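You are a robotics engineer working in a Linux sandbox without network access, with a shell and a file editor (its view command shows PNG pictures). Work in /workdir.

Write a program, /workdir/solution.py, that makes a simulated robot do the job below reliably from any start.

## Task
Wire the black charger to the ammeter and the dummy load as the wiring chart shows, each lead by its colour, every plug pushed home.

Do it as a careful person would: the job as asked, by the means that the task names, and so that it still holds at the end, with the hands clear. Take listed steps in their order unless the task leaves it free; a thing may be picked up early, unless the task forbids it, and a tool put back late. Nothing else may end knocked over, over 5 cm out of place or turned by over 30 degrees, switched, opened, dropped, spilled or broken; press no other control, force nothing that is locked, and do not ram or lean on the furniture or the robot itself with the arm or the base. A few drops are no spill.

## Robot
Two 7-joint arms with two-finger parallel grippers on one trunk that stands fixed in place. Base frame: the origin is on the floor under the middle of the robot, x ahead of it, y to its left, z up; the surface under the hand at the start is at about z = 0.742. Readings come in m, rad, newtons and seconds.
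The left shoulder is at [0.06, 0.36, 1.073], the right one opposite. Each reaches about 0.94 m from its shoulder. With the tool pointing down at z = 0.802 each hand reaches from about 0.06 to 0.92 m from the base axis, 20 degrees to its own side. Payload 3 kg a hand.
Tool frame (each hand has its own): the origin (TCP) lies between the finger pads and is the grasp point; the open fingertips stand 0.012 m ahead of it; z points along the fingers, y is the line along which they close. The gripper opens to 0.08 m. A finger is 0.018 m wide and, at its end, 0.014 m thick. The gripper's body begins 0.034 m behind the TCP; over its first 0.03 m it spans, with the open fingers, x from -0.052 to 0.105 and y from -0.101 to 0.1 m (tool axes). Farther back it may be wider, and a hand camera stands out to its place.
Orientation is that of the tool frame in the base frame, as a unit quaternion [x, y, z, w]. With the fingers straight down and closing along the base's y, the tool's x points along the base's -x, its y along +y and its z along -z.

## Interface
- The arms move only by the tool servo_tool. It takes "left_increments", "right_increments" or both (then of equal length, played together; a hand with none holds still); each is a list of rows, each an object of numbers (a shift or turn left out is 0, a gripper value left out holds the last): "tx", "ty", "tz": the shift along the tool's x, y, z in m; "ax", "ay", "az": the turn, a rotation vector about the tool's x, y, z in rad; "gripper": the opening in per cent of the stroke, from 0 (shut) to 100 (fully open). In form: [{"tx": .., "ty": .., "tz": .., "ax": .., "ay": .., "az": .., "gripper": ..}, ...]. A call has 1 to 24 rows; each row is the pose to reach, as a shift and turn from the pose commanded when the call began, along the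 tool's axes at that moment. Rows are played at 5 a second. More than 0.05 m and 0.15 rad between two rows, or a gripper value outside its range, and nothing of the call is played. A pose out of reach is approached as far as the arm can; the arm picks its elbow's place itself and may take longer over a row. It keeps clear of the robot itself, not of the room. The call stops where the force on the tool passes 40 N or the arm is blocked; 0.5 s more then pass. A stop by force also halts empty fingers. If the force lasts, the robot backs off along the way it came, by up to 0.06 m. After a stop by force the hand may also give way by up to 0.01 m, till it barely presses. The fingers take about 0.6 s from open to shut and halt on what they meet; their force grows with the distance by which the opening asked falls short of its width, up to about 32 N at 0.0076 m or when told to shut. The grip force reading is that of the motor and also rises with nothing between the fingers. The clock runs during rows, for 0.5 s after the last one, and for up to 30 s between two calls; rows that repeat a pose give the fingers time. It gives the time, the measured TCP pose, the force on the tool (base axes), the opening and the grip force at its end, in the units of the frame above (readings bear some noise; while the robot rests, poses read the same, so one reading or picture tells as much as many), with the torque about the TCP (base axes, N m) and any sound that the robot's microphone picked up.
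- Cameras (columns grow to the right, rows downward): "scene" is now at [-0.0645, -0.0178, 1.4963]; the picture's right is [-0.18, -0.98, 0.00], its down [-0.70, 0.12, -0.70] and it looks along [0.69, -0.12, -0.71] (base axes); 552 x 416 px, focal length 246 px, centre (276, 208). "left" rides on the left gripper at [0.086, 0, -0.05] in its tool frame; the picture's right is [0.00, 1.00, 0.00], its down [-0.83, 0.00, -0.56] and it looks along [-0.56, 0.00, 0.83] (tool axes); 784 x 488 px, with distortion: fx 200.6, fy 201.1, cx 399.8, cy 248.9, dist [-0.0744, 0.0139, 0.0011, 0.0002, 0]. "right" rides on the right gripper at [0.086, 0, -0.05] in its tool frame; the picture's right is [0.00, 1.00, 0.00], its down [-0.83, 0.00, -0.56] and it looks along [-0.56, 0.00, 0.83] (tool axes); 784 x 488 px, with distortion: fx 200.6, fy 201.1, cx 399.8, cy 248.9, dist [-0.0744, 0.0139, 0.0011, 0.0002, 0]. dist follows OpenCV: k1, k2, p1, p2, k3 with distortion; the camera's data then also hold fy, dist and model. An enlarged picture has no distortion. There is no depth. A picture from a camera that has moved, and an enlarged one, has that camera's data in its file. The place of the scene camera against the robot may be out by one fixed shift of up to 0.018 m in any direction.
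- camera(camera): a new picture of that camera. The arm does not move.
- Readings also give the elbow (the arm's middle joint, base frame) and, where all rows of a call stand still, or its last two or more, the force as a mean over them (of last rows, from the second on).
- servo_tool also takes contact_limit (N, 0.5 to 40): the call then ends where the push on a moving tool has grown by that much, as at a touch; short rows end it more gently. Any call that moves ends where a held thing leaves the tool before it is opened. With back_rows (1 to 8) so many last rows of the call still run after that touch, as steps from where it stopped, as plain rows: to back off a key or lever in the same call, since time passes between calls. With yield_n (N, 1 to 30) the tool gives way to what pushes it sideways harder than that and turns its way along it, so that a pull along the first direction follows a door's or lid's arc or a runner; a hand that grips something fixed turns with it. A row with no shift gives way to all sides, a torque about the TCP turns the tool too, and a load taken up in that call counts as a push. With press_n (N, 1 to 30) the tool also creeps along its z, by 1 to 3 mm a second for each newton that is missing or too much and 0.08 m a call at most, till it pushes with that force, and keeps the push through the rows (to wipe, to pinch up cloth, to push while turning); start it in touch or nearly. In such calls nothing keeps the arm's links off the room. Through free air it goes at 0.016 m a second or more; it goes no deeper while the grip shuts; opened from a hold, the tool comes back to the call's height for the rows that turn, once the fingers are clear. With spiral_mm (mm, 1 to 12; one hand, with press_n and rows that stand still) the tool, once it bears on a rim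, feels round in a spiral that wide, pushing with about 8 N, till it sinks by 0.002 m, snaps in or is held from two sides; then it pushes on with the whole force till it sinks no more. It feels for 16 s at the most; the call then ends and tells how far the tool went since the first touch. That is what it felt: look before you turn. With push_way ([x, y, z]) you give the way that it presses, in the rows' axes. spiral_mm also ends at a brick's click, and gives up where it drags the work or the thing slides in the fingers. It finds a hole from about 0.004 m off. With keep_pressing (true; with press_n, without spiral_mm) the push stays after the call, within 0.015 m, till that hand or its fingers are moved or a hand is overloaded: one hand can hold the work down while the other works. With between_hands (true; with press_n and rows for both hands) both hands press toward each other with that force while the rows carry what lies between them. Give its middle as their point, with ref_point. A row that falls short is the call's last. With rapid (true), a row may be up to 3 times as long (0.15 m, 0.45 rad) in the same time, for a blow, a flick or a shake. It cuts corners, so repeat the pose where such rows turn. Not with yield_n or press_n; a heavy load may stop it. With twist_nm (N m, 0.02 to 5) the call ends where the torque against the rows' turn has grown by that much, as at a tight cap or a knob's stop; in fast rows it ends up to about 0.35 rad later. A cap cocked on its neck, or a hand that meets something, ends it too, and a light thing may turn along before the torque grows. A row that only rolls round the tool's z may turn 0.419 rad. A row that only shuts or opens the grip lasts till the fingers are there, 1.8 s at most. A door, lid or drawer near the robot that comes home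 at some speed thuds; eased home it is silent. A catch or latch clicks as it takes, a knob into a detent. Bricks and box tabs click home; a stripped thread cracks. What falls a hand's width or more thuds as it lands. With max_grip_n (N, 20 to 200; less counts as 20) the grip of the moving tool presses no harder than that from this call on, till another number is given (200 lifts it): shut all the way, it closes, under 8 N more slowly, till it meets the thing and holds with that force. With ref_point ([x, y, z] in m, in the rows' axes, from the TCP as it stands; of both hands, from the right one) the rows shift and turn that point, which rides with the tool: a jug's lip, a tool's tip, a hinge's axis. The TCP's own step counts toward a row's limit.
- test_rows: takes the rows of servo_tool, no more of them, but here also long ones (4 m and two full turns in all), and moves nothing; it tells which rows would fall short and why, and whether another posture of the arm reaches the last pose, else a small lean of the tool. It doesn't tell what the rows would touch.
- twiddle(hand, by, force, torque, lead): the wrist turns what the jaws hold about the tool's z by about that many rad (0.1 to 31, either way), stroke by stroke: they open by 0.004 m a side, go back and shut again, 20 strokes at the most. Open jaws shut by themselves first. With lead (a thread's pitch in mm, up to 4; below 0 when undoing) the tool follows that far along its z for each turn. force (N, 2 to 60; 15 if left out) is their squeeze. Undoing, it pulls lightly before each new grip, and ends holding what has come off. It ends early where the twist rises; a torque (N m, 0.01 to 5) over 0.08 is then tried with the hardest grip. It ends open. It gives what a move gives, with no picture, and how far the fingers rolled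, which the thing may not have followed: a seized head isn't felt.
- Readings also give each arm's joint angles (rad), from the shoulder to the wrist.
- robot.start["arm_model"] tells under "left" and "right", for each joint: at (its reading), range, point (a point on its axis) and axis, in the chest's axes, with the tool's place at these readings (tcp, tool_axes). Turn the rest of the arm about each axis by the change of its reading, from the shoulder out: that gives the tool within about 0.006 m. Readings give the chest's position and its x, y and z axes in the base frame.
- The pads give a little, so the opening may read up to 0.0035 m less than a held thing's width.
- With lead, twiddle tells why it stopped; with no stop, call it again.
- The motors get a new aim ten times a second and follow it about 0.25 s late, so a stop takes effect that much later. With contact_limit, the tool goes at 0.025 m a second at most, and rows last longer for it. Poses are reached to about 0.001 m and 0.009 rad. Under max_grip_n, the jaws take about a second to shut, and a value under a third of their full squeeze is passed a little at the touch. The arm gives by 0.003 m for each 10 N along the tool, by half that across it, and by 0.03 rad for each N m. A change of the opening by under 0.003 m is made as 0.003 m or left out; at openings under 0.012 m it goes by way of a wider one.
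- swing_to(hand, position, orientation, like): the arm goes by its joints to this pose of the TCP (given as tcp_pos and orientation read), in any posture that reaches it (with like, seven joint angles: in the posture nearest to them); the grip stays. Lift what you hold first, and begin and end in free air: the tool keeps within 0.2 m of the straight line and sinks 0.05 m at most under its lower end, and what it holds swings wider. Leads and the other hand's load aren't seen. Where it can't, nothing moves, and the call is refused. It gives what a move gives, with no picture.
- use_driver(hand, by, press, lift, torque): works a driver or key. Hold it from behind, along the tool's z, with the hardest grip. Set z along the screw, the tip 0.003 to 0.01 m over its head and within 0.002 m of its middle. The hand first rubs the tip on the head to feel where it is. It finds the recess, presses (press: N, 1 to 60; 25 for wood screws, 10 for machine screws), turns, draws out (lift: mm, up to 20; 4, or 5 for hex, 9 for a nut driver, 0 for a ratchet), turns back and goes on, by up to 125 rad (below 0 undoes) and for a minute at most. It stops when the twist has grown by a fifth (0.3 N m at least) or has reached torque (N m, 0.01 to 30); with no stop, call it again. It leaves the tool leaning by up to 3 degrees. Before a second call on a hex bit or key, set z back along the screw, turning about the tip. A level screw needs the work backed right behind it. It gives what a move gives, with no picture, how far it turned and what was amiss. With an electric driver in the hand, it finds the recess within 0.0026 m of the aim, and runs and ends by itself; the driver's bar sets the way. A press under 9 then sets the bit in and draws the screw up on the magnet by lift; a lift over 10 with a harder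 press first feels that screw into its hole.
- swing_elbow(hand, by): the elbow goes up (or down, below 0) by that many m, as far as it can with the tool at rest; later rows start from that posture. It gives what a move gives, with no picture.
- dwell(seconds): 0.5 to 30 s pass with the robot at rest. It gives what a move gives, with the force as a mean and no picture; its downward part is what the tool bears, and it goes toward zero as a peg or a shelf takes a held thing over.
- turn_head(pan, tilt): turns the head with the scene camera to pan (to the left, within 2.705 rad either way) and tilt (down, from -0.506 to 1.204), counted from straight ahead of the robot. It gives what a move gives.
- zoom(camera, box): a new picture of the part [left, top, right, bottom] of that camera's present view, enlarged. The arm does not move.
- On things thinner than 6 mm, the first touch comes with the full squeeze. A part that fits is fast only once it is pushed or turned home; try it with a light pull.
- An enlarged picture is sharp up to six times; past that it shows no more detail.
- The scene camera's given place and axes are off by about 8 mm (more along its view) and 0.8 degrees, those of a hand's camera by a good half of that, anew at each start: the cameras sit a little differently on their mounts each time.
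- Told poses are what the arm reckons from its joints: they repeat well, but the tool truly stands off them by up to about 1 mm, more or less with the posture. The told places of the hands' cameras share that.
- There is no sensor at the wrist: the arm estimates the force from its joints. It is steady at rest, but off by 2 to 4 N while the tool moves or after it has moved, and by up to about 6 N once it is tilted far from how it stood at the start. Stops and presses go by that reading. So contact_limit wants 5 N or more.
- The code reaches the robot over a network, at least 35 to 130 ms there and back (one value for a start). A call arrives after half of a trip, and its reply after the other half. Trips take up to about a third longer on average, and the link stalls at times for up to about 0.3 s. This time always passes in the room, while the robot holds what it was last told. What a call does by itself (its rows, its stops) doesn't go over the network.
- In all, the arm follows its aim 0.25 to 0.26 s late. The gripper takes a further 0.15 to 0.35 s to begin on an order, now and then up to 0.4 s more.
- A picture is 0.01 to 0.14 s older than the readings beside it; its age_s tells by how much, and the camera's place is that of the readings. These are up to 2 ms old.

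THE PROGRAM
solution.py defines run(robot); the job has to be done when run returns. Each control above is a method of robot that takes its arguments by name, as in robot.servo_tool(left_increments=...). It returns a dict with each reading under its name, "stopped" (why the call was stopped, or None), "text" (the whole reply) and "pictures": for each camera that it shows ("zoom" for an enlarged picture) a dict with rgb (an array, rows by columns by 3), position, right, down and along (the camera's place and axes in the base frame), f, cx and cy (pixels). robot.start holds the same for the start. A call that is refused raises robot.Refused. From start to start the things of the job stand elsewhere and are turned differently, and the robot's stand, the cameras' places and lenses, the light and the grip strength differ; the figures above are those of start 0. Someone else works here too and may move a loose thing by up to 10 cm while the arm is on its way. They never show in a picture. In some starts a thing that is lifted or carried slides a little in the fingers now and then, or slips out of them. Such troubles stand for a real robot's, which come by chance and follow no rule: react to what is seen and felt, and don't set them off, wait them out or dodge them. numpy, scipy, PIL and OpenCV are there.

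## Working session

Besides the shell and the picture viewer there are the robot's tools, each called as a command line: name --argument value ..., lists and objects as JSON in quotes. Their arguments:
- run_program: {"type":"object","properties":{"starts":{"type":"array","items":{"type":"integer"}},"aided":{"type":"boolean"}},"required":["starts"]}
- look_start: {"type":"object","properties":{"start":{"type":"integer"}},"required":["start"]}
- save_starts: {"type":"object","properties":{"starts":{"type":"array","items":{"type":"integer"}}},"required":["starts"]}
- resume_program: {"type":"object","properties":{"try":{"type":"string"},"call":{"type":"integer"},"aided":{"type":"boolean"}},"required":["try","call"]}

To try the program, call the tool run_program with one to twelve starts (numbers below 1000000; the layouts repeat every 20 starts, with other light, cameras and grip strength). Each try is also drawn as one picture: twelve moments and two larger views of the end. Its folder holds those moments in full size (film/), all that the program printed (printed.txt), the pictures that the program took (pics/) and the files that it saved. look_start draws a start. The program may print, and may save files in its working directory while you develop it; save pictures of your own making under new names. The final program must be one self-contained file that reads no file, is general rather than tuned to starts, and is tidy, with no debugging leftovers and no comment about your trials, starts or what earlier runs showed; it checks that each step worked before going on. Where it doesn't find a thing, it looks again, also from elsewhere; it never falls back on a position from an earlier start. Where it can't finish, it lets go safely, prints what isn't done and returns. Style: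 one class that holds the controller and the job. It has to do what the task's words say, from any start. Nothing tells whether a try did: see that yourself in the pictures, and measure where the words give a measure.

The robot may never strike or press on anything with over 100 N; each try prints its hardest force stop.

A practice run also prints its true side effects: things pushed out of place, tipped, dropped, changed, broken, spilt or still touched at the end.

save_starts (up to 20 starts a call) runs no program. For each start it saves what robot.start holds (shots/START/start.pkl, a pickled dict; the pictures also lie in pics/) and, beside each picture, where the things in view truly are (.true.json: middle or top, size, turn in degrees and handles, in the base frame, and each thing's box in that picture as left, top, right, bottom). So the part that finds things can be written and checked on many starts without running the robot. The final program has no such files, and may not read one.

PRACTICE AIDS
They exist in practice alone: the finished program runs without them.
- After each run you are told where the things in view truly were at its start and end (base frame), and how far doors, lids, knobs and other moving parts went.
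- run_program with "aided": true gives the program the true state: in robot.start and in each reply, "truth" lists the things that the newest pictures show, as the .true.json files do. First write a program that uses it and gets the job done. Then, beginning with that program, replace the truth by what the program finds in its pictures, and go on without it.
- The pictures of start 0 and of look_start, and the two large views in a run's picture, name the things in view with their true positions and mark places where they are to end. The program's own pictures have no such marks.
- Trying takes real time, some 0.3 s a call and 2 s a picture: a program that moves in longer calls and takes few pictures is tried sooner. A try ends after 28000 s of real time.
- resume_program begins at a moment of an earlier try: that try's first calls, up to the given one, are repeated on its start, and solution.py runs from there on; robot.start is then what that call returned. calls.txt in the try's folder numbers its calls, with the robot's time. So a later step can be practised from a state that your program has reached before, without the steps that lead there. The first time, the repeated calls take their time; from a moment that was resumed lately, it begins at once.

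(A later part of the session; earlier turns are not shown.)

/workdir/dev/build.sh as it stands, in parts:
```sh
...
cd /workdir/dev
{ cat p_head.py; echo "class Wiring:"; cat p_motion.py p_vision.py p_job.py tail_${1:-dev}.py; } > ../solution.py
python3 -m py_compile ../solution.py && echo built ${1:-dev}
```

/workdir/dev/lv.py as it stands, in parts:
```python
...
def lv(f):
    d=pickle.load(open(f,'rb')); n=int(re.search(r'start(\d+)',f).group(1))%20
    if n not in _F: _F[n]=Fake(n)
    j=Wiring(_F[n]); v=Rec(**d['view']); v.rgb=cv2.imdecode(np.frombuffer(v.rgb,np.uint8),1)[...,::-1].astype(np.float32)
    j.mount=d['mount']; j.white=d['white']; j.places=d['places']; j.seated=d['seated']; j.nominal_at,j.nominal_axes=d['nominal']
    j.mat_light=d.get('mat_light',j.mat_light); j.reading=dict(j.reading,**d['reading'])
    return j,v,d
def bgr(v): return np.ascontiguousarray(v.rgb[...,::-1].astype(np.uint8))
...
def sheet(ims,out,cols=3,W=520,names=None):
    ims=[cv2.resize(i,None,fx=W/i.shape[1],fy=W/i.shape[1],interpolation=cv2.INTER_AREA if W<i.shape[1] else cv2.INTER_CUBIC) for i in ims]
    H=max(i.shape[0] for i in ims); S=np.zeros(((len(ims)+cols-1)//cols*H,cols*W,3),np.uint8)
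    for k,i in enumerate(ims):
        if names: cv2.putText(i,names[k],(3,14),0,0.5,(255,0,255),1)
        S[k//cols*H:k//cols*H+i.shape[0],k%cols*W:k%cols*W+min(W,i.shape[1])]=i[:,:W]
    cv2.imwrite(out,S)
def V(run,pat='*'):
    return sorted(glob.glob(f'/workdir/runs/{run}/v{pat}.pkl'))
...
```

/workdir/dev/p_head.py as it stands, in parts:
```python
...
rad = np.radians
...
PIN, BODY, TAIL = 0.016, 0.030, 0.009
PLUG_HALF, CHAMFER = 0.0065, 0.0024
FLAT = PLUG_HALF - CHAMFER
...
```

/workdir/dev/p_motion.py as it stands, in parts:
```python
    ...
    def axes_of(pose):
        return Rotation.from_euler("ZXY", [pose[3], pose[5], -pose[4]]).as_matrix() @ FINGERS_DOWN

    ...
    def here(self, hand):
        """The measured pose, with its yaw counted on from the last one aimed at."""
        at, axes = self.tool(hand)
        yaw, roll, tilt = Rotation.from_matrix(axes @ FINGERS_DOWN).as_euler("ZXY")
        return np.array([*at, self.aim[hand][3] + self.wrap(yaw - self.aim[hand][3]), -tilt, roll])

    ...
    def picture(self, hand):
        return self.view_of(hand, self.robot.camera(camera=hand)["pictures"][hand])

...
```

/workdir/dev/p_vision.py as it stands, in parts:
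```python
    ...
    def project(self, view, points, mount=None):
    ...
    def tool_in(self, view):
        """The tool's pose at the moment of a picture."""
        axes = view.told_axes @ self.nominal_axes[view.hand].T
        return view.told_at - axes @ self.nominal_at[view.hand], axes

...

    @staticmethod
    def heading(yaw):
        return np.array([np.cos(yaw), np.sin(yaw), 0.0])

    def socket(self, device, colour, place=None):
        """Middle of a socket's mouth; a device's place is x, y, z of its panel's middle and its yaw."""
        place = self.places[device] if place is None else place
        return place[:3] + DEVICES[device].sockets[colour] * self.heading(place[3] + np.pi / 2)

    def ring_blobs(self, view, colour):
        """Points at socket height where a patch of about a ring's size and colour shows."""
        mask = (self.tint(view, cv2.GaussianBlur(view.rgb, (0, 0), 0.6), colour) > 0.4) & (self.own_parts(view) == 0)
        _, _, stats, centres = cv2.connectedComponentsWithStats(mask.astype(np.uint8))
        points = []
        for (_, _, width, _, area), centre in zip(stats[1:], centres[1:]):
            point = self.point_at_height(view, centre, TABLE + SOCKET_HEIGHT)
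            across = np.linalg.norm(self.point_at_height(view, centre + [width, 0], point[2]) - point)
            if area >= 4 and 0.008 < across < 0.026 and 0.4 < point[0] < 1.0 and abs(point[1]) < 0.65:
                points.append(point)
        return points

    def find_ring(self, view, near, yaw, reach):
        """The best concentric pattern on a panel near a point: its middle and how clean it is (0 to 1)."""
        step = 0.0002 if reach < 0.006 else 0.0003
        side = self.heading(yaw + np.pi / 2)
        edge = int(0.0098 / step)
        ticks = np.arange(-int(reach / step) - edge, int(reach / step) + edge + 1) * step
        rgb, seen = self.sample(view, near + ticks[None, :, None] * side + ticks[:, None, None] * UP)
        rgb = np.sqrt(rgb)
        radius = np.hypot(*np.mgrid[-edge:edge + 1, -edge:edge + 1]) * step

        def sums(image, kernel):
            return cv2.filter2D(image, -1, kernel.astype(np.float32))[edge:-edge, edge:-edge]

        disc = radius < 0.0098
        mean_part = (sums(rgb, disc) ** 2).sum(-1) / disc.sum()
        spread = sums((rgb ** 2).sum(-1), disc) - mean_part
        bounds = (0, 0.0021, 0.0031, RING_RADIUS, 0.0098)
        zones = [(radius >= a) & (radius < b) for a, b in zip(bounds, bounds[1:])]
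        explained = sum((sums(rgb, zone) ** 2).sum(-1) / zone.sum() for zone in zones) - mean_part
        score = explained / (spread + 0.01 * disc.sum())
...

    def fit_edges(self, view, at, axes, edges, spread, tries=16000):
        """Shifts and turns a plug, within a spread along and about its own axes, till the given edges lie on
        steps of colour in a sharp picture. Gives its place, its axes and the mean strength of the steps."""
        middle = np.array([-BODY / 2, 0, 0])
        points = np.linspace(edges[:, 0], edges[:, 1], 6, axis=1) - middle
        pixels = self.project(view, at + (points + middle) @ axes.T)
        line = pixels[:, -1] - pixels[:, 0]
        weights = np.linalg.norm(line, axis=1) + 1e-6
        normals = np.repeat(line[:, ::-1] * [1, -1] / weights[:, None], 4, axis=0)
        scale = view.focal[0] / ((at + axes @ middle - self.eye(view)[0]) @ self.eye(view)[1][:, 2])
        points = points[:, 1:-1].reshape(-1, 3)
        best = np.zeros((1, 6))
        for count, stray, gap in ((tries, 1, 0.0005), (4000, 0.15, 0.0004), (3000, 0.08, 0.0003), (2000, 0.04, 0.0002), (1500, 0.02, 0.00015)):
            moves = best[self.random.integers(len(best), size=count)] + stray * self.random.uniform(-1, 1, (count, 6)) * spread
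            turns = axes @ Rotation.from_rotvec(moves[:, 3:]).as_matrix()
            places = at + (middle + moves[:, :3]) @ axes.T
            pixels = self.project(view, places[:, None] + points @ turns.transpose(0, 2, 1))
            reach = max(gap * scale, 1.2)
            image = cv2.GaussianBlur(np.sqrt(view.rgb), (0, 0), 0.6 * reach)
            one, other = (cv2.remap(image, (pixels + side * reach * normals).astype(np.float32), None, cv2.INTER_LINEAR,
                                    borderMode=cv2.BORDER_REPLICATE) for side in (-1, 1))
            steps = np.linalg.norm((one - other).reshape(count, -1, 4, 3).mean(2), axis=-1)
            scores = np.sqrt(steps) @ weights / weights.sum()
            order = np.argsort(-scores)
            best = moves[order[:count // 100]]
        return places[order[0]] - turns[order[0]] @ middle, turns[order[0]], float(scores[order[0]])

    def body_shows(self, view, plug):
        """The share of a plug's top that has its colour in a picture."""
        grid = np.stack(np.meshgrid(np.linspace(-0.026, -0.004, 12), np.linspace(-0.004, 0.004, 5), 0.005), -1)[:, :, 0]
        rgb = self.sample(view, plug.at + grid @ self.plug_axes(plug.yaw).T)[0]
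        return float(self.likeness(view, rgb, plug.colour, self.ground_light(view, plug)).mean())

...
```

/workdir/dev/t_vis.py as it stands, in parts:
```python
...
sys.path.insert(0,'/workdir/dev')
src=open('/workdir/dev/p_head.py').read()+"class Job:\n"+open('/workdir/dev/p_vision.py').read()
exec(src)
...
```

View /workdir/pics/s.png

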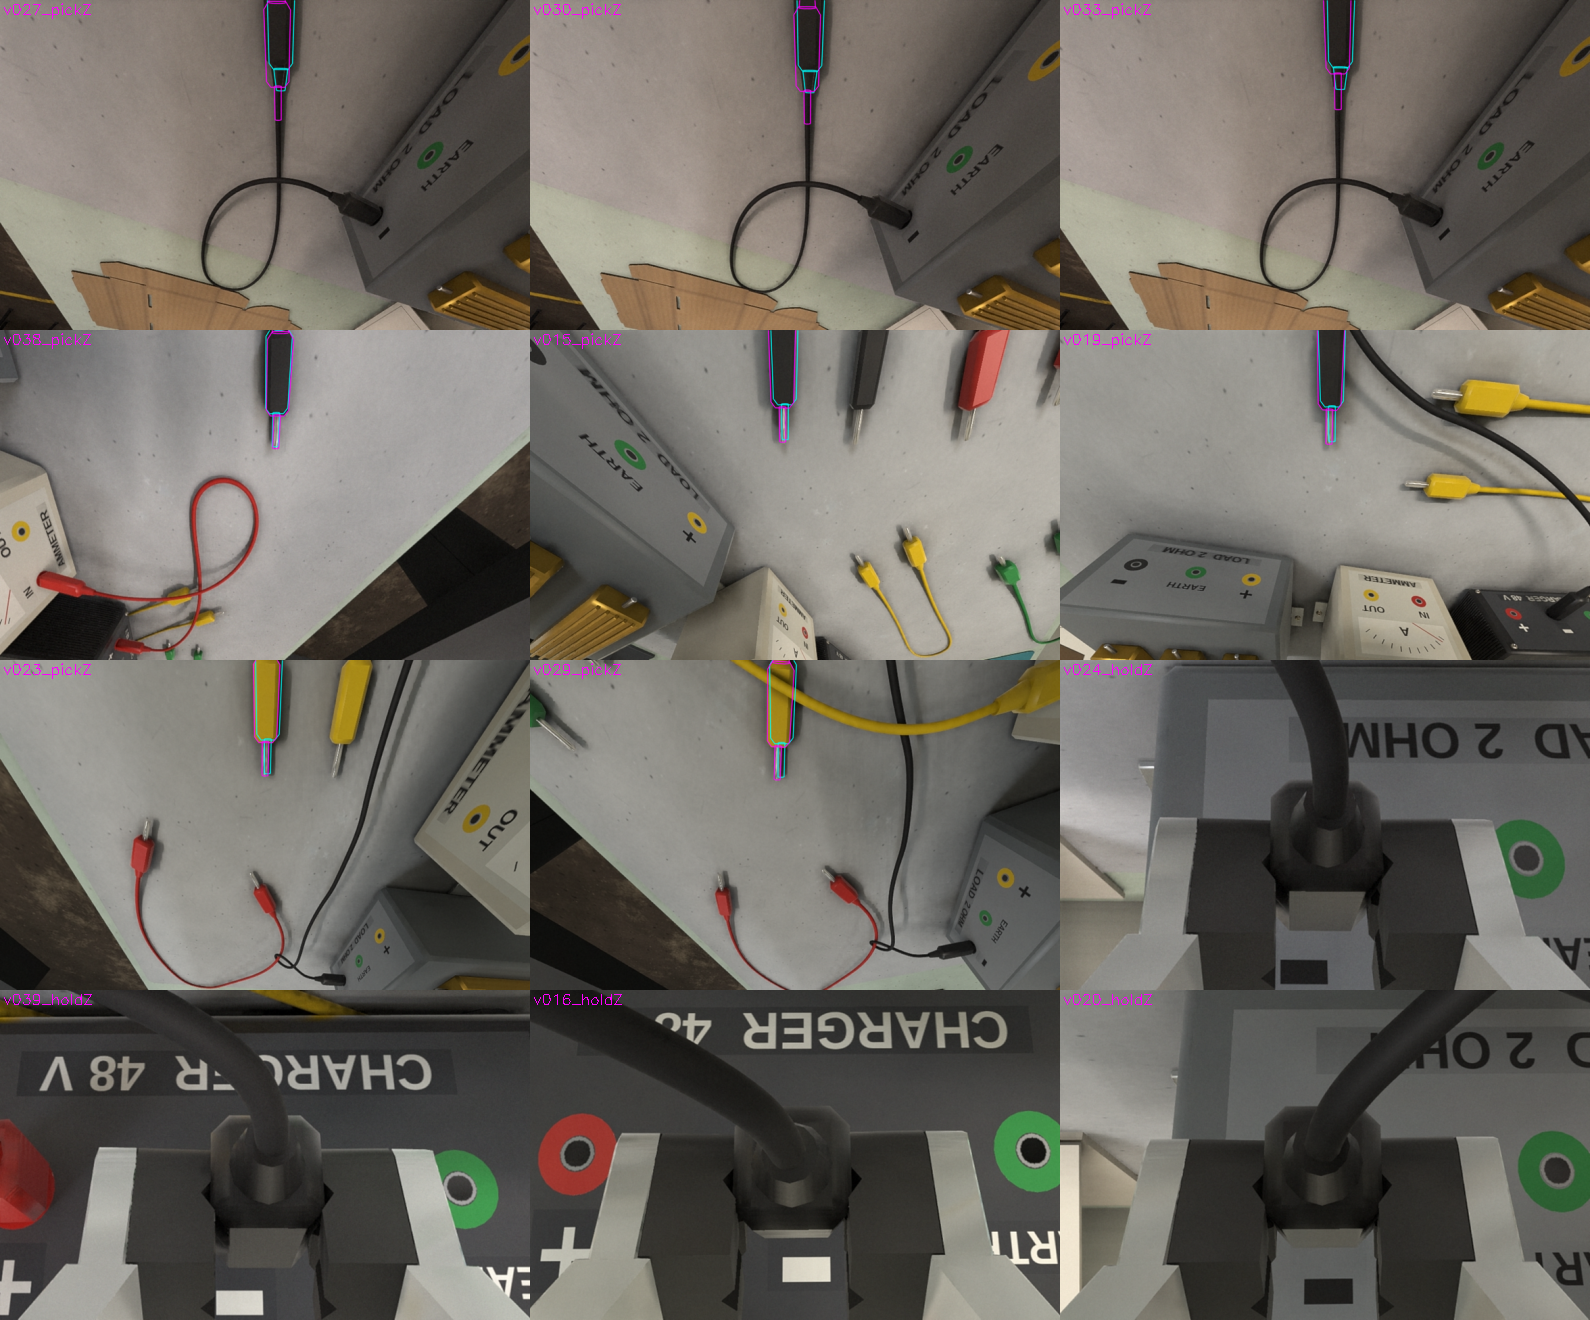

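```bash
cd /workdir && cat > dev/ed.py <<'E'
def sub(path, old, new, count=1):
    s=open(path).read(); assert old in s, (path, old[:60]); open(path,'w').write(s.replace(old,new,count))
def swap(path, first, nxt, new):
    s=open(path).read(); a=s.index(first); b=s.index(nxt,a+1) if nxt else len(s); open(path,'w').write(s[:a]+new+s[b:])
H,M,Vv,J,T=['/workdir/dev/'+f for f in ('p_head.py','p_motion.py','p_vision.py','p_job.py','tail_dev.py')]
E
cd dev && python3 - <<'E'
from ed import *
swap(Vv,"    def fit_edges(","    def body_shows(",'''    @staticmethod
    def rear_edges():
        """The edges of a plug that show from behind, and for each the face that must be in sight (if any)."""
        def ring(x, corners):
            points = [(x, y, z) for y, z in corners]
            return list(zip(points, points[1:]))

        a, b = PLUG_HALF, FLAT
        arc = np.array([(np.cos(t), np.sin(t)) for t in rad(np.arange(0, 181, 30))])
        edges = (ring(CHAMFER - BODY, [(a, b), (b, a), (0, a), (-b, a), (-a, b), (-a, 0), (-a, -b), (-b, -a), (0, -a), (b, -a), (a, -b), (a, 0), (a, b)])
                 + ring(-BODY, 0.0041 * arc) + ring(-BODY - TAIL, 0.0026 * arc))
        faces = [(0, 0, 0)] * len(edges)
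        for side in (-1, 1):
            edges += ring(-CHAMFER, [(b, side * a), (0, side * a), (-b, side * a)])
            faces += [(0, 0, side)] * 2
        return np.array(edges), np.array(faces)

    def fit_edges(self, view, at, axes, edges, spread, faces=None, tries=16000):
        """Shifts and turns a plug, within a spread along and about its own axes, till the given edges lie on
        steps of colour in a sharp picture. Gives its place, its axes and the mean strength of the steps."""
        middle = np.array([-BODY / 2, 0, 0])
        eye, eye_axes = self.eye(view)
        points = np.linspace(edges[:, 0], edges[:, 1], 6, axis=1) - middle
        pixels = self.project(view, at + (points + middle) @ axes.T)
        line = pixels[:, -1] - pixels[:, 0]
        lengths = np.linalg.norm(line, axis=1) + 1e-6
        normals = np.repeat(line[:, ::-1] * [1, -1] / lengths[:, None], 4, axis=0)
        scale = view.focal[0] / ((at + axes @ middle - eye) @ eye_axes[:, 2])
        points = points[:, 1:-1].reshape(-1, 3)
        best = np.zeros((1, 6))
        for share, stray, gap in ((1, 1, 0.0005), (0.25, 0.15, 0.0004), (0.2, 0.08, 0.0003), (0.12, 0.04, 0.0002), (0.1, 0.02, 0.00015)):
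            count = int(share * tries)
            moves = best[self.random.integers(len(best), size=count)] + stray * self.random.uniform(-1, 1, (count, 6)) * spread
            turns = axes @ Rotation.from_rotvec(moves[:, 3:]).as_matrix()
            places = at + (middle + moves[:, :3]) @ axes.T
            pixels = self.project(view, places[:, None] + points @ turns.transpose(0, 2, 1))
            reach = max(gap * scale, 1.2)
            image = cv2.GaussianBlur(np.sqrt(view.rgb), (0, 0), 0.6 * reach)
            one, other = (cv2.remap(image, (pixels + side * reach * normals).astype(np.float32), None, cv2.INTER_LINEAR,
                                    borderMode=cv2.BORDER_REPLICATE) for side in (-1, 1))
            steps = np.linalg.norm((one - other).reshape(count, -1, 4, 3).mean(2), axis=-1)
            weights = np.tile(lengths, (count, 1))
            if faces is not None:
                height = np.einsum("ni,nij->nj", eye - places, turns) @ faces.T - PLUG_HALF
                weights *= np.where(faces.any(1), np.clip(height / 0.002 - 0.5, 0, 1), 1)
            scores = (np.sqrt(steps) * weights).sum(1) / weights.sum(1)
            order = np.argsort(-scores)
            best = moves[order[:max(count // 100, 5)]]
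        return places[order[0]] - turns[order[0]] @ middle, turns[order[0]], float(scores[order[0]])

    def held_plug(self, view, hold):
        """The shoulder's place and the axes of a plug in the hand."""
        at, axes = self.tool_in(view)
        level = axes @ self.axes_of(np.array([0, 0, 0, 0, hold[2], 0])).T
        return at + level @ [hold[0], 0, hold[1]], level

    def read_hold(self, view, hold):
        """How a plug really lies in the hand, from a close picture of its back."""
        at, axes = self.held_plug(view, hold)
        edges, faces = self.rear_edges()
        at, axes, score = self.fit_edges(view, at - 0.0015 * axes[:, 2], axes, edges, [0.005, 0.0008, 0.005, 0.03, 0.25, 0], faces, 30000)
        tool_at, tool_axes = self.tool_in(view)
        offset, ahead = axes.T @ (at - tool_at), tool_axes.T @ axes[:, 0]
        return np.array([offset[0], offset[2], np.arctan2(ahead[2], -ahead[0])]), score

''')
E
./build.sh; cat > t_hold.py <<'E'
from lv import *
def true_hold(j,hand,d):
    pose=j.here(hand); T=[t for t in d['truth'] if t['name']==d['colour']+' banana plug']
    if not T: return None
    t=min(T,key=lambda t:np.linalg.norm(t['centre']-pose[:3])); pitch=rad(t['tilt']-90)
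    F=Rotation.from_euler('ZX',[pose[3],pose[5]]).as_matrix(); c=F.T@(t['centre']-pose[:3]); pitch/=np.cos(pose[5])
    sh=c+0.0115*np.array([np.cos(pitch),0,np.sin(pitch)])
    return np.array([sh[0]*np.cos(pitch)+sh[2]*np.sin(pitch),-sh[0]*np.sin(pitch)+sh[2]*np.cos(pitch),pose[4]-pitch])
ims=[];names=[];K=np.array([1000,1000,57.3])
for run in sys.argv[1:]:
  for f in V(run,'*holdZ'):
    j,v,d=lv(f); im=bgr(v); t=time.time(); h,s=j.read_hold(v,d['hold']); th=true_hold(j,v.hand,d)
    print(run,f[-14:-10],d['colour'][0],(d['hold']*K).round(1),(h*K).round(1),'err',None if th is None else ((h-th)*K).round(1),round(s,2),round(time.time()-t,1))
    at,ax=j.held_plug(v,h); E,Fc=j.rear_edges(); P=j.project(v,at+E@ax.T)
    im=np.clip((im/255.)**0.7*255,0,255).astype(np.uint8)
    for a,b in P[:-4].tolist()+P[-2:].tolist(): cv2.line(im,tuple(np.int32(np.array(a)*16)),tuple(np.int32(np.array(b)*16)),(255,0,255),1,cv2.LINE_AA,4)
    c=P.reshape(-1,2).mean(0).astype(int); ims.append(cv2.getRectSubPix(im,(280,280),(float(c[0]),float(c[1])))); names.append(f[-14:-10])
sheet(ims,'/workdir/pics/s.png',5,310,names)
E
python3 t_hold.py 010_start1 010_start8
```

```text
built dev
010_start1 v016 b [22.1 -8.9 31.1] [21.5 -8.3 24.8] err [-0.5  0.9 -5.1] 1.21 0.9
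010_start1 v020 b [21.8 -9.2 27.1] [16.9 -7.4 19.5] err [-4.5  1.9 -8.6] 1.16 0.5
010_start1 v024 y [22.9 -9.3 30.8] [21.2 -9.9 30.9] err [-0.7  0.4  0. ] 1.4 0.6
010_start1 v033 y [21.6 -8.9 27.1] [18.6 -8.2 21.5] err [-1.4  1.3 -5.6] 1.4 0.7
010_start1 v037 r [21.7 -9.3 27. ] [18.1 -8.3 20.8] err [-3.5  1.3 -6.2] 1.34 0.6
010_start1 v053 g [21.9 -9.3 27.2] [ 23.  -10.6  37. ] err [ 1.2 -1.1  9.8] 1.23 0.6
010_start1 v056 g [22.5 -9.1 30.9] [21.5 -9.5 33.3] err [-0.5 -0.2  3.8] 1.23 0.6
010_start8 v016 r [22.1 -8.8 27. ] [23.7 -9.2 37.9] err [ 0.3  0.6 11. ] 1.25 0.7
010_start8 v020 r [22.8 -8.9 30.8] [21.8 -7.7 30.6] err [-1.1  1.5 -0.1] 1.45 0.6
010_start8 v024 b [21.9 -9.  27. ] [23.  -9.3 23.5] err [1.3 0.9 0.5] 1.11 0.6
010_start8 v039 b [21.6 -8.9 27. ] [26.8 -9.6 41.9] err [ 5.4  0.1 19. ] 1.12 0.8
010_start8 v048 y [21.7 -8.9 26.9] [21.8 -7.  34. ] err [-2.   0.   1.6] 1.3 0.6
010_start8 v066 g [21.7 -9.1 27.3] [ 23.7 -10.6  41.4] err [ 1.4 -1.3 14.5] 1.16 0.6
010_start8 v070 g [18.8 -8.3 14.7] [13.  -7.5 15.2] err [-2.   0.2  1.7] 1.17 0.7
```

View /workdir/pics/s.png

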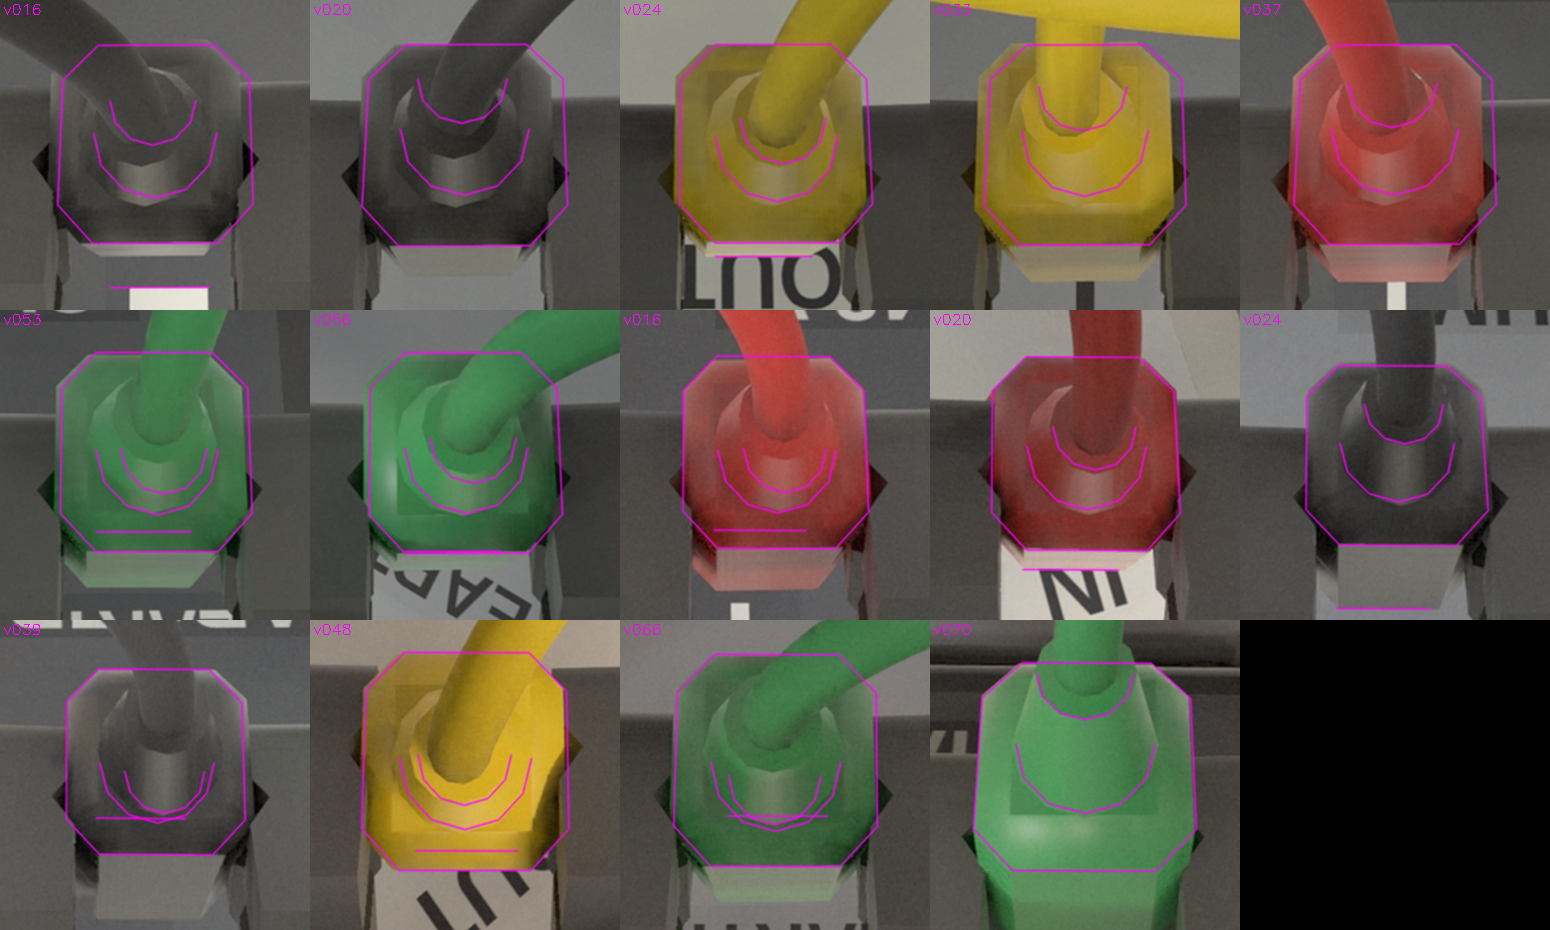

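```bash
cd /workdir/dev && cat > t3.py <<'E'
from lv import *
import importlib
src=open('t_hold.py').read().split('ims=[]')[0]; exec(src)
import matplotlib; matplotlib.use('Agg'); import matplotlib.pyplot as plt
fs=V('010_start1','*holdZ')+V('010_start8','*holdZ')
fig,A=plt.subplots(4,4,figsize=(16,11)); A=A.ravel()
def steps(j,v,P,reach=1.8):
    # P (N,E,2,3)
    px=j.project(v,P); line=px[...,1,:]-px[...,0,:]; n=line[...,::-1]*[1,-1]/np.linalg.norm(line,axis=-1,keepdims=True)
    pts=np.linspace(px[...,0,:],px[...,1,:],10,axis=-2)[...,1:-1,:]
    im=cv2.GaussianBlur(np.sqrt(v.rgb),(0,0),0.6*reach)
    a,b=(cv2.remap(im,(pts+s*reach*n[...,None,:]).reshape(len(P),-1,2).astype(np.float32),None,cv2.INTER_LINEAR) for s in(-1,1))
    return np.linalg.norm((a-b).reshape(len(P),-1,8,3).mean(2),axis=-1)
for ax_,f in zip(A,fs):
    j,v,d=lv(f); th=true_hold(j,v.hand,d); hold=d['hold']
    at,ax=j.held_plug(v,hold); E,Fc=j.rear_edges()
    at,ax,s=j.fit_edges(v,at-0.0015*ax[:,2],ax,E[:12],[0.005,0.001,0.006,0.04,0,0],None,12000)
    piv=np.array([CHAMFER-BODY,0,0]); c=at+ax@piv
    ps=np.arange(-14,20,0.25); R=ax@Rotation.from_euler('Y',-rad(ps)[:,None]).as_matrix()
    P=c+np.einsum('nij,ekj->neki',R,E-piv)
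    S=steps(j,v,P); tl=np.degrees(hold[2])-ps
    ax_.plot(tl,S[:,12:18].mean(1),label='base'); ax_.plot(tl,S[:,18:24].mean(1),label='tip'); ax_.plot(tl,S[:,-2:].min(1),label='front'); ax_.axvline(np.degrees(th[2]),c='k'); ax_.set_ylim(0,2.5)
    ta,tx=j.tool_in(v); o=ax.T@(at-ta)
    ax_.set_title(f"{f[-14:-10]} {d['colour']} x {o[0]*1000:.1f} true {th[0]*1000:.1f} y {o[1]*1000:.1f}")
A[0].legend(); plt.tight_layout(); plt.savefig('/workdir/pics/s.png',dpi=90)
E
python3 t3.py
```

```text
Traceback (most recent call last):
  File "/workdir/dev/t3.py", line 4, in <module>
    import matplotlib; matplotlib.use('Agg'); import matplotlib.pyplot as plt
    ^^^^^^^^^^^^^^^^^
ModuleNotFoundError: No module named 'matplotlib'
```

View /workdir/pics/s.png

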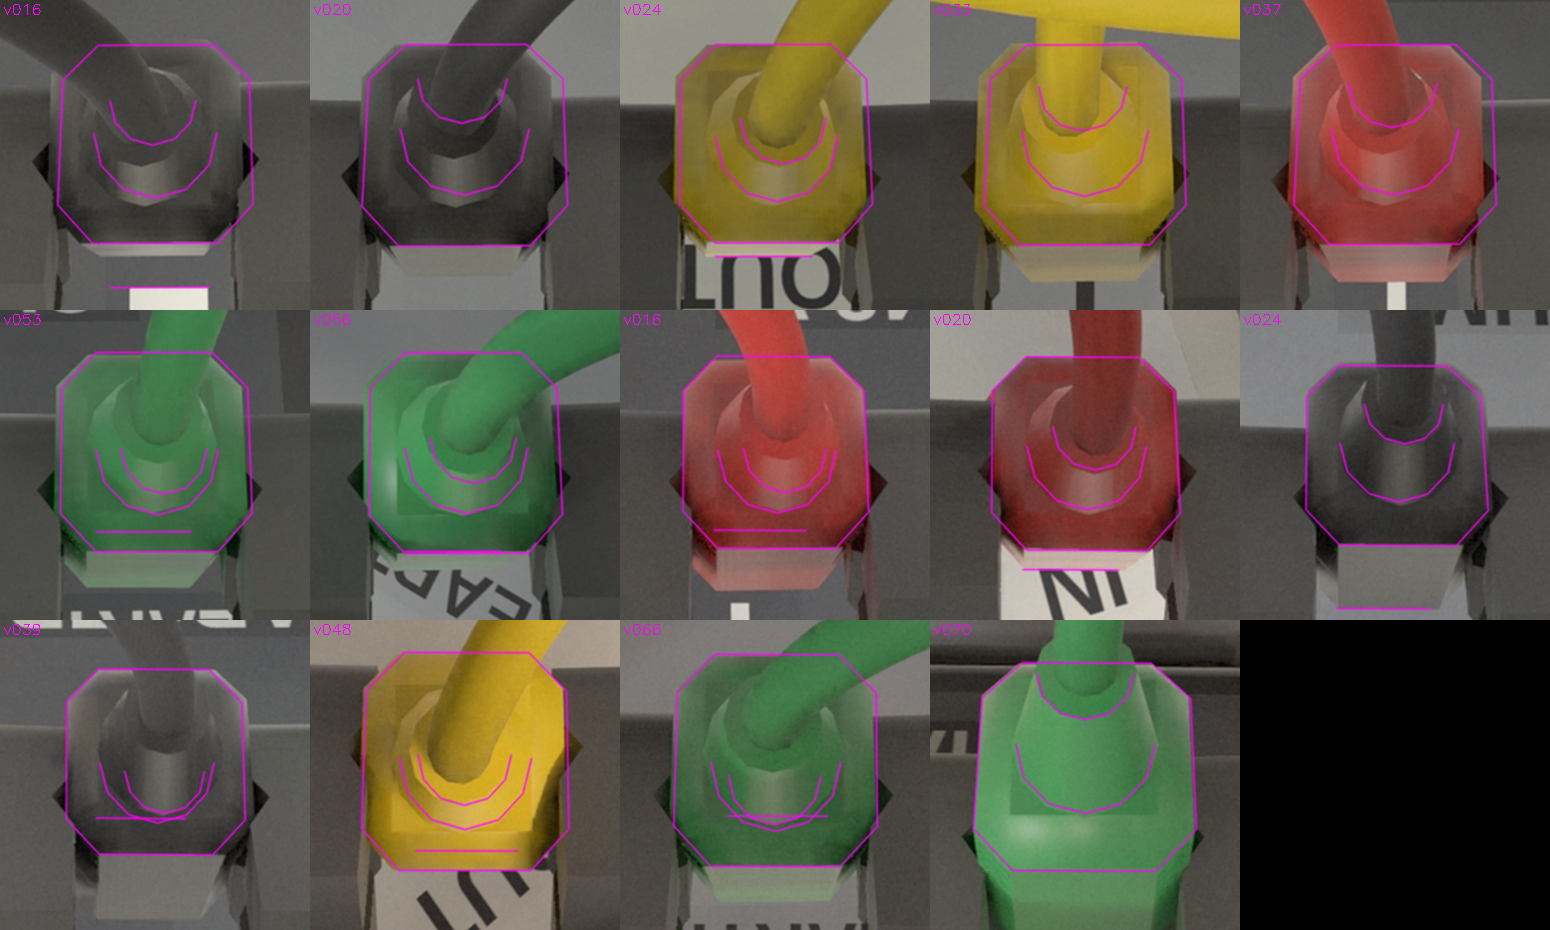

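```bash
cd /workdir; wc -l dev/*.py; cat dev/p_head.py; cat dev/p_motion.py
```

```text
   47 dev/base.py
   21 dev/cam.py
    5 dev/ed.py
   31 dev/lv.py
    9 dev/ov.py
   54 dev/p_head.py
  418 dev/p_job.py
  211 dev/p_motion.py
  468 dev/p_vision.py
   11 dev/sheet.py
   12 dev/t1.py
    6 dev/t2.py
   25 dev/t3.py
   17 dev/t_dev.py
   18 dev/t_hold.py
   38 dev/t_vis.py
   84 dev/tail_dev.py
    4 dev/tail_final.py
 1479 total
"""Wires the charger to the ammeter and the dummy load with four banana leads."""
from functools import lru_cache
from itertools import product
from types import SimpleNamespace as Rec

import cv2
import numpy as np
from scipy.optimize import least_squares
from scipy.spatial.transform import Rotation

rad = np.radians
UP = np.array([0.0, 0.0, 1.0])

TABLE = 0.742
SOCKET_HEIGHT = 0.042

# The wiring chart: every lead joins the two sockets of its own colour.
CHART = {
    "red": ("charger", "ammeter"),
    "yellow": ("ammeter", "load"),
    "black": ("charger", "load"),
    "green": ("charger", "load"),
}
# Width, depth and height of each case, and how far left of its middle the sockets sit.
DEVICES = {
    "charger": Rec(size=(0.150, 0.255, 0.089), sockets={"green": 0.044, "black": 0.0, "red": -0.044}),
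    "ammeter": Rec(size=(0.106, 0.110, 0.112), sockets={"red": 0.024, "yellow": -0.024}),
    "load": Rec(size=(0.150, 0.130, 0.092), sockets={"yellow": 0.044, "green": 0.0, "black": -0.044}),
}
RING_RADIUS = 0.0075
# How a thin cable shifts the red, green and blue of the bench behind it.
CABLE_TINT = {"red": (0.6, -0.6, -0.5), "yellow": (0.5, 0.3, -0.9), "green": (-0.9, 0.7, -0.3), "black": (-0.4, -0.4, -0.4)}

# A plug is measured from its shoulder, the face that meets the panel.
PIN, BODY, TAIL = 0.016, 0.030, 0.009
PLUG_HALF, CHAMFER = 0.0065, 0.0024
FLAT = PLUG_HALF - CHAMFER

HANDS = ("left", "right")
SIDE = {"left": 1, "right": -1}
SHOULDER = np.array([0.06, 0.36, 1.073])
FINGERS_DOWN = np.diag([-1.0, 1.0, -1.0])
EASY_POSTURE = [0.0, -0.6, 0.0, 2.6, 0.0, 1.1, 0.0]
GRIP_BACK = 0.022     # the tool's middle grips this far behind a plug's shoulder
GRIP_OPEN = 0.027     # opening with which the fingers go round a plug
LEAD_REACH = 0.40     # a plug is never laid farther than this from its seated twin
RAKE_BACK = 0.025     # shut fingers shove a plug at this distance behind its shoulder
PUSH = 27             # newtons that send a plug home


class Setback(Exception):
    """A step didn't work; the job looks afresh and plans again."""


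    """A pose is x, y, z of the tool, then its yaw, its tilt (fingers leaning forward, away from the
    hand's camera) and its roll about the forward direction."""

    def __init__(self, robot):
        self.robot = robot
        self.reading = robot.start
        self.mount = {hand: np.zeros(6) for hand in HANDS}
        self.white = {hand: np.ones(3, np.float32) for hand in HANDS}
        self.mat_light = dict.fromkeys(HANDS, 150.0)
        self.nominal_at, self.nominal_axes, self.aim = {}, {}, {}
        for hand in HANDS:
            at, axes = self.tool(hand)
            view = self.view_of(hand, robot.start["pictures"][hand])
            self.nominal_at[hand] = axes.T @ (view.told_at - at)
            self.nominal_axes[hand] = axes.T @ view.told_axes
            self.aim[hand] = np.array([*at, np.arctan2(-axes[1, 0], -axes[0, 0]), 0.0, 0.0])
        self.places = {}
        self.loose = []
        self.seated = set()
        self.failures = []
        self.watcher = "right"
        self.clutter = None
        self.random = np.random.default_rng(0)

    # ------------------------------------------------------------------ arms

    def tool(self, hand):
        return np.array(self.reading[hand + "_tcp_pos"]), Rotation.from_quat(self.reading[hand + "_orientation"]).as_matrix()

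    def opening(self, hand):
        return self.reading[hand + "_gripper_width"]

    def force(self, hand):
        return np.array(self.reading[hand + "_force"])

    @staticmethod
    def axes_of(pose):
        return Rotation.from_euler("ZXY", [pose[3], pose[5], -pose[4]]).as_matrix() @ FINGERS_DOWN

    @staticmethod
    def shifted(pose, shift):
        return pose + np.append(shift, np.zeros(3))

    @staticmethod
    def raised(pose, z):
        return np.array([*pose[:2], z, *pose[3:]])

    @staticmethod
    def between(poses, step, turn):
        """The poses along a path, at most a step and a turn apart."""
        out = []
        for a, b in zip(poses, poses[1:]):
            count = int(max(1, np.ceil(np.linalg.norm((b - a)[:3]) / step), np.ceil(np.abs((b - a)[3:]).sum() / turn)))
            out += [a + (b - a) * k / count for k in range(1, count + 1)]
        return out

    def rows(self, hand, poses, **extra):
        at, axes = self.tool(hand)
        return [dict(zip(("tx", "ty", "tz", "ax", "ay", "az"),
                         map(float, [*(axes.T @ (pose[:3] - at)), *Rotation.from_matrix(axes.T @ self.axes_of(pose)).as_rotvec()])),
                     **extra) for pose in poses]

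    def servo(self, hand, rows, **options):
        self.reading = self.robot.servo_tool(**{hand + "_increments": rows}, **options)
        return self.reading["stopped"]

    def here(self, hand):
        """The measured pose, with its yaw counted on from the last one aimed at."""
        at, axes = self.tool(hand)
        yaw, roll, tilt = Rotation.from_matrix(axes @ FINGERS_DOWN).as_euler("ZXY")
        return np.array([*at, self.aim[hand][3] + self.wrap(yaw - self.aim[hand][3]), -tilt, roll])

    def move(self, hand, *path, step=0.04, opening=None, touch=None):
        """Goes through the poses. With touch (N) it ends at a contact and tells so; any other stop is a setback."""
        poses = self.between([self.here(hand), *path], step, 0.125)
        extra = {} if opening is None else {"gripper": opening / 0.08 * 100}
        options = {} if touch is None else {"contact_limit": touch}
        while poses:
            batch, poses = poses[:23], poses[23:]
            stopped = self.servo(hand, self.rows(hand, batch + batch[-1:] * (not poses), **extra), **options)
            self.aim[hand] = batch[len(batch) // 2]
            self.aim[hand] = self.here(hand)
            if stopped and touch and "force" in stopped:
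                return True
            if stopped:
                raise Setback(f"the {hand} arm {stopped}")
            if np.abs(self.aim[hand] - batch[-1])[:3].max() > 0.02 or np.abs(self.aim[hand] - batch[-1])[3:].max() > 0.1:
                raise Setback(f"the {hand} arm fell short of its aim")
        return False

    def settle(self, hand, pose):
        """Takes out the last millimetre of a move."""
        for _ in range(3):
            error = np.abs(self.here(hand) - pose)
            if error[:3].max() < 0.0006 and error[3:].max() < 0.01:
                break
            self.move(hand, pose)

    def grip(self, hand, opening):
        self.servo(hand, [{"gripper": opening / 0.08 * 100}] * 2)

    def press(self, hand, way, newtons, seconds, **options):
        """Pushes along a direction of the base frame; tells whether a snap was heard."""
        way = self.tool(hand)[1].T @ way
        self.servo(hand, [{}] * int(5 * seconds), press_n=newtons, push_way=way.tolist(), **options)
        return "snap" in self.reading["text"]

    def picture(self, hand):
        return self.view_of(hand, self.robot.camera(camera=hand)["pictures"][hand])

    def close_up(self, hand, points, margin):
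        """An enlarged picture of the surroundings of some points."""
        at, axes = self.tool(hand)
        view = self.view_of(hand, self.robot.start["pictures"][hand])
        view.told_at, view.told_axes = at + axes @ self.nominal_at[hand], axes @ self.nominal_axes[hand]
        around = np.reshape(points, (-1, 1, 3)) + margin * np.vstack([np.eye(3), -np.eye(3)])
        pixels = self.project(view, around.reshape(-1, 3))
        size = np.array(view.rgb.shape[1::-1])
        half = size / 2 * np.clip((np.ptp(pixels, axis=0) / size).max(), 1 / 6, 0.6)
        middle = np.clip((pixels.min(0) + pixels.max(0)) / 2, half, size - half)
        box = [int(v) for v in (*np.ceil(middle - half), *np.floor(middle + half))]
        return self.view_of(hand, self.robot.zoom(camera=hand, box=box)["pictures"]["zoom"])

    # ------------------------------------------------------------------ reach and clearance

    def stretch(self, hand, pose):
        """Distance from the shoulder to the wrist, and the wrist's bearing from the shoulder."""
        along = self.axes_of(pose)[:, 2]
        arm = pose[:3] - 0.207 * along - SHOULDER * [1, SIDE[hand], 1]
        return np.hypot(arm @ along, np.linalg.norm(np.cross(arm, along)) - 0.088), np.arctan2(arm[1], arm[0])

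    def within_reach(self, hand, pose):
        """The pose with its yaw in the range of this hand's last joint, or None if it is out of reach."""
        length, bearing = self.stretch(hand, pose)
        middle = bearing - SIDE[hand] * rad(45)
        turn = self.wrap(pose[3] - middle)
        if length > 0.695 or abs(turn) > rad(152):
            return None
        return np.array([*pose[:3], middle + turn, *pose[4:]])

    def arm_follows(self, hand, path):
        poses = self.between([self.here(hand), *path], 1.0, 1.2)
        try:
            return "fall short" not in self.robot.test_rows(**{hand + "_increments": self.rows(hand, poses)})["text"]
        except self.robot.Refused:
            return False

    @staticmethod
    @lru_cache(None)
    def hand_points(opening):
        """Points on the fingers, and on the rest of the hand and wrist, in the tool's frame."""
        def block(xs, ys, zs):
            return np.stack(np.meshgrid(xs, ys, zs), -1).reshape(-1, 3)

        span = np.linspace
        fingers = [block(span(-0.009, 0.009, 4), side * (opening / 2 + np.array(ys)), [z]) for side in (-1, 1)
                   for z, ys in ((0.012, (0, 0.007, 0.014)), (0.005, (0, 0.014)), (-0.002, (0, 0.015)), (-0.01, (0, 0.018)),
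                                 (-0.018, (0.006, 0.022)), (-0.026, (0.006, 0.026)))]
        palm = block(span(-0.019, 0.019, 5), span(-0.101, 0.101, 35), [-0.034])
        flanks = [block([-x, x], span(-0.101, 0.101, 21), [z]) for x, z in ((0.019, -0.044), (0.019, -0.054), (0.02, -0.064), (0.025, -0.08), (0.032, -0.1))]
        back = block(span(-0.052, -0.022, 7), span(-0.025, 0.025, 7), [-0.045, -0.06, -0.08])
        camera = [block([x], span(-0.018, 0.018, 5), [z]) for x, z in ((0.1, -0.054), (0.106, -0.064), (0.088, -0.06), (0.075, -0.068))]
        angles = span(0, 2 * np.pi, 20, endpoint=False)
        wrist = [np.stack([r * np.cos(angles), r * np.sin(angles), np.full(20, z)], 1) for r, z in ((0.046, -0.1), (0.05, -0.15), (0.06, -0.2))]
        return np.vstack(fingers), np.vstack([palm, *flanks, back, *camera, *wrist])

    def seated_plug(self, device, colour):
        return Rec(colour=colour, at=self.socket(device, colour), yaw=self.places[device][3])

    def clearance(self, pose, opening, ignore=(), seated=None):
        """The hand's least distance from the cases, the plugs and (fingers apart) the bench."""
        axes = self.axes_of(pose)
        fingers, rest = (pose[:3] + part @ axes.T for part in self.hand_points(opening))
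        points = np.vstack([fingers, rest])
        least = min([rest[:, 2].min() - TABLE] + [self.case_distance(device, points).min() for device in self.places])
        points = points[points[:, 2] < TABLE + SOCKET_HEIGHT + 0.03]
        plugs = [self.seated_plug(*key) for key in (self.seated if seated is None else seated)]
        for plug in plugs + [p for p in self.loose if not any(p is other for other in ignore)]:
            if len(points) and np.linalg.norm(plug.at - pose[:3]) < 0.18:
                ahead = self.heading(plug.yaw)
                for middle, half in ((-BODY / 2, (BODY / 2, PLUG_HALF, PLUG_HALF)), (-0.0125, (0.028, 0.003, 0.003))):
                    least = min(least, self.box_distance(points, plug.at + middle * ahead, plug.yaw, np.array(half)).min())
        return least

    def route(self, hand, start, goal, opening, ignore=()):
        """Poses that lead from start to goal: up, across at the lowest free height, and down."""
        for height in (0.075, 0.10, 0.13, 0.17):
            a, b = (self.raised(pose, max(pose[2], TABLE + height)) for pose in (start, goal))
            if all(self.clearance(pose, opening, ignore) > 0.012 for pose in self.between([a, b], 0.02, 0.15)[:-1]):
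                break
        return [a, b, goal]

    def travel(self, hand, goal, opening=None, step=0.04):
        """Takes a hand to a pose, with the other hand out of its way."""
        self.park(HANDS[1 - HANDS.index(hand)])
        width = round(max(self.opening(hand), opening or 0), 3)
        self.move(hand, *self.route(hand, self.here(hand), goal, width), opening=opening, step=step)

    def park(self, hand):
        """Takes a hand to its own side and unwinds the arm there."""
        goal = np.array([0.36, SIDE[hand] * 0.52, 1.05, 0, 0, 0])
        now = self.here(hand)
        if np.abs(now - goal).max() > 0.02:
            self.move(hand, self.raised(now, max(now[2], TABLE + 0.15)), goal, step=0.048)
        if self.wound_up(hand):
            self.reading = self.robot.swing_to(hand=hand, position=goal[:3].tolist(), orientation=[0, 1, 0, 0], like=EASY_POSTURE)

    def wound_up(self, hand):
        joints = np.abs(self.reading[hand + "_joint angles"])
        return max(joints[0] / 1.9, joints[2] / 1.5, joints[4] / 1.2) > 1
```

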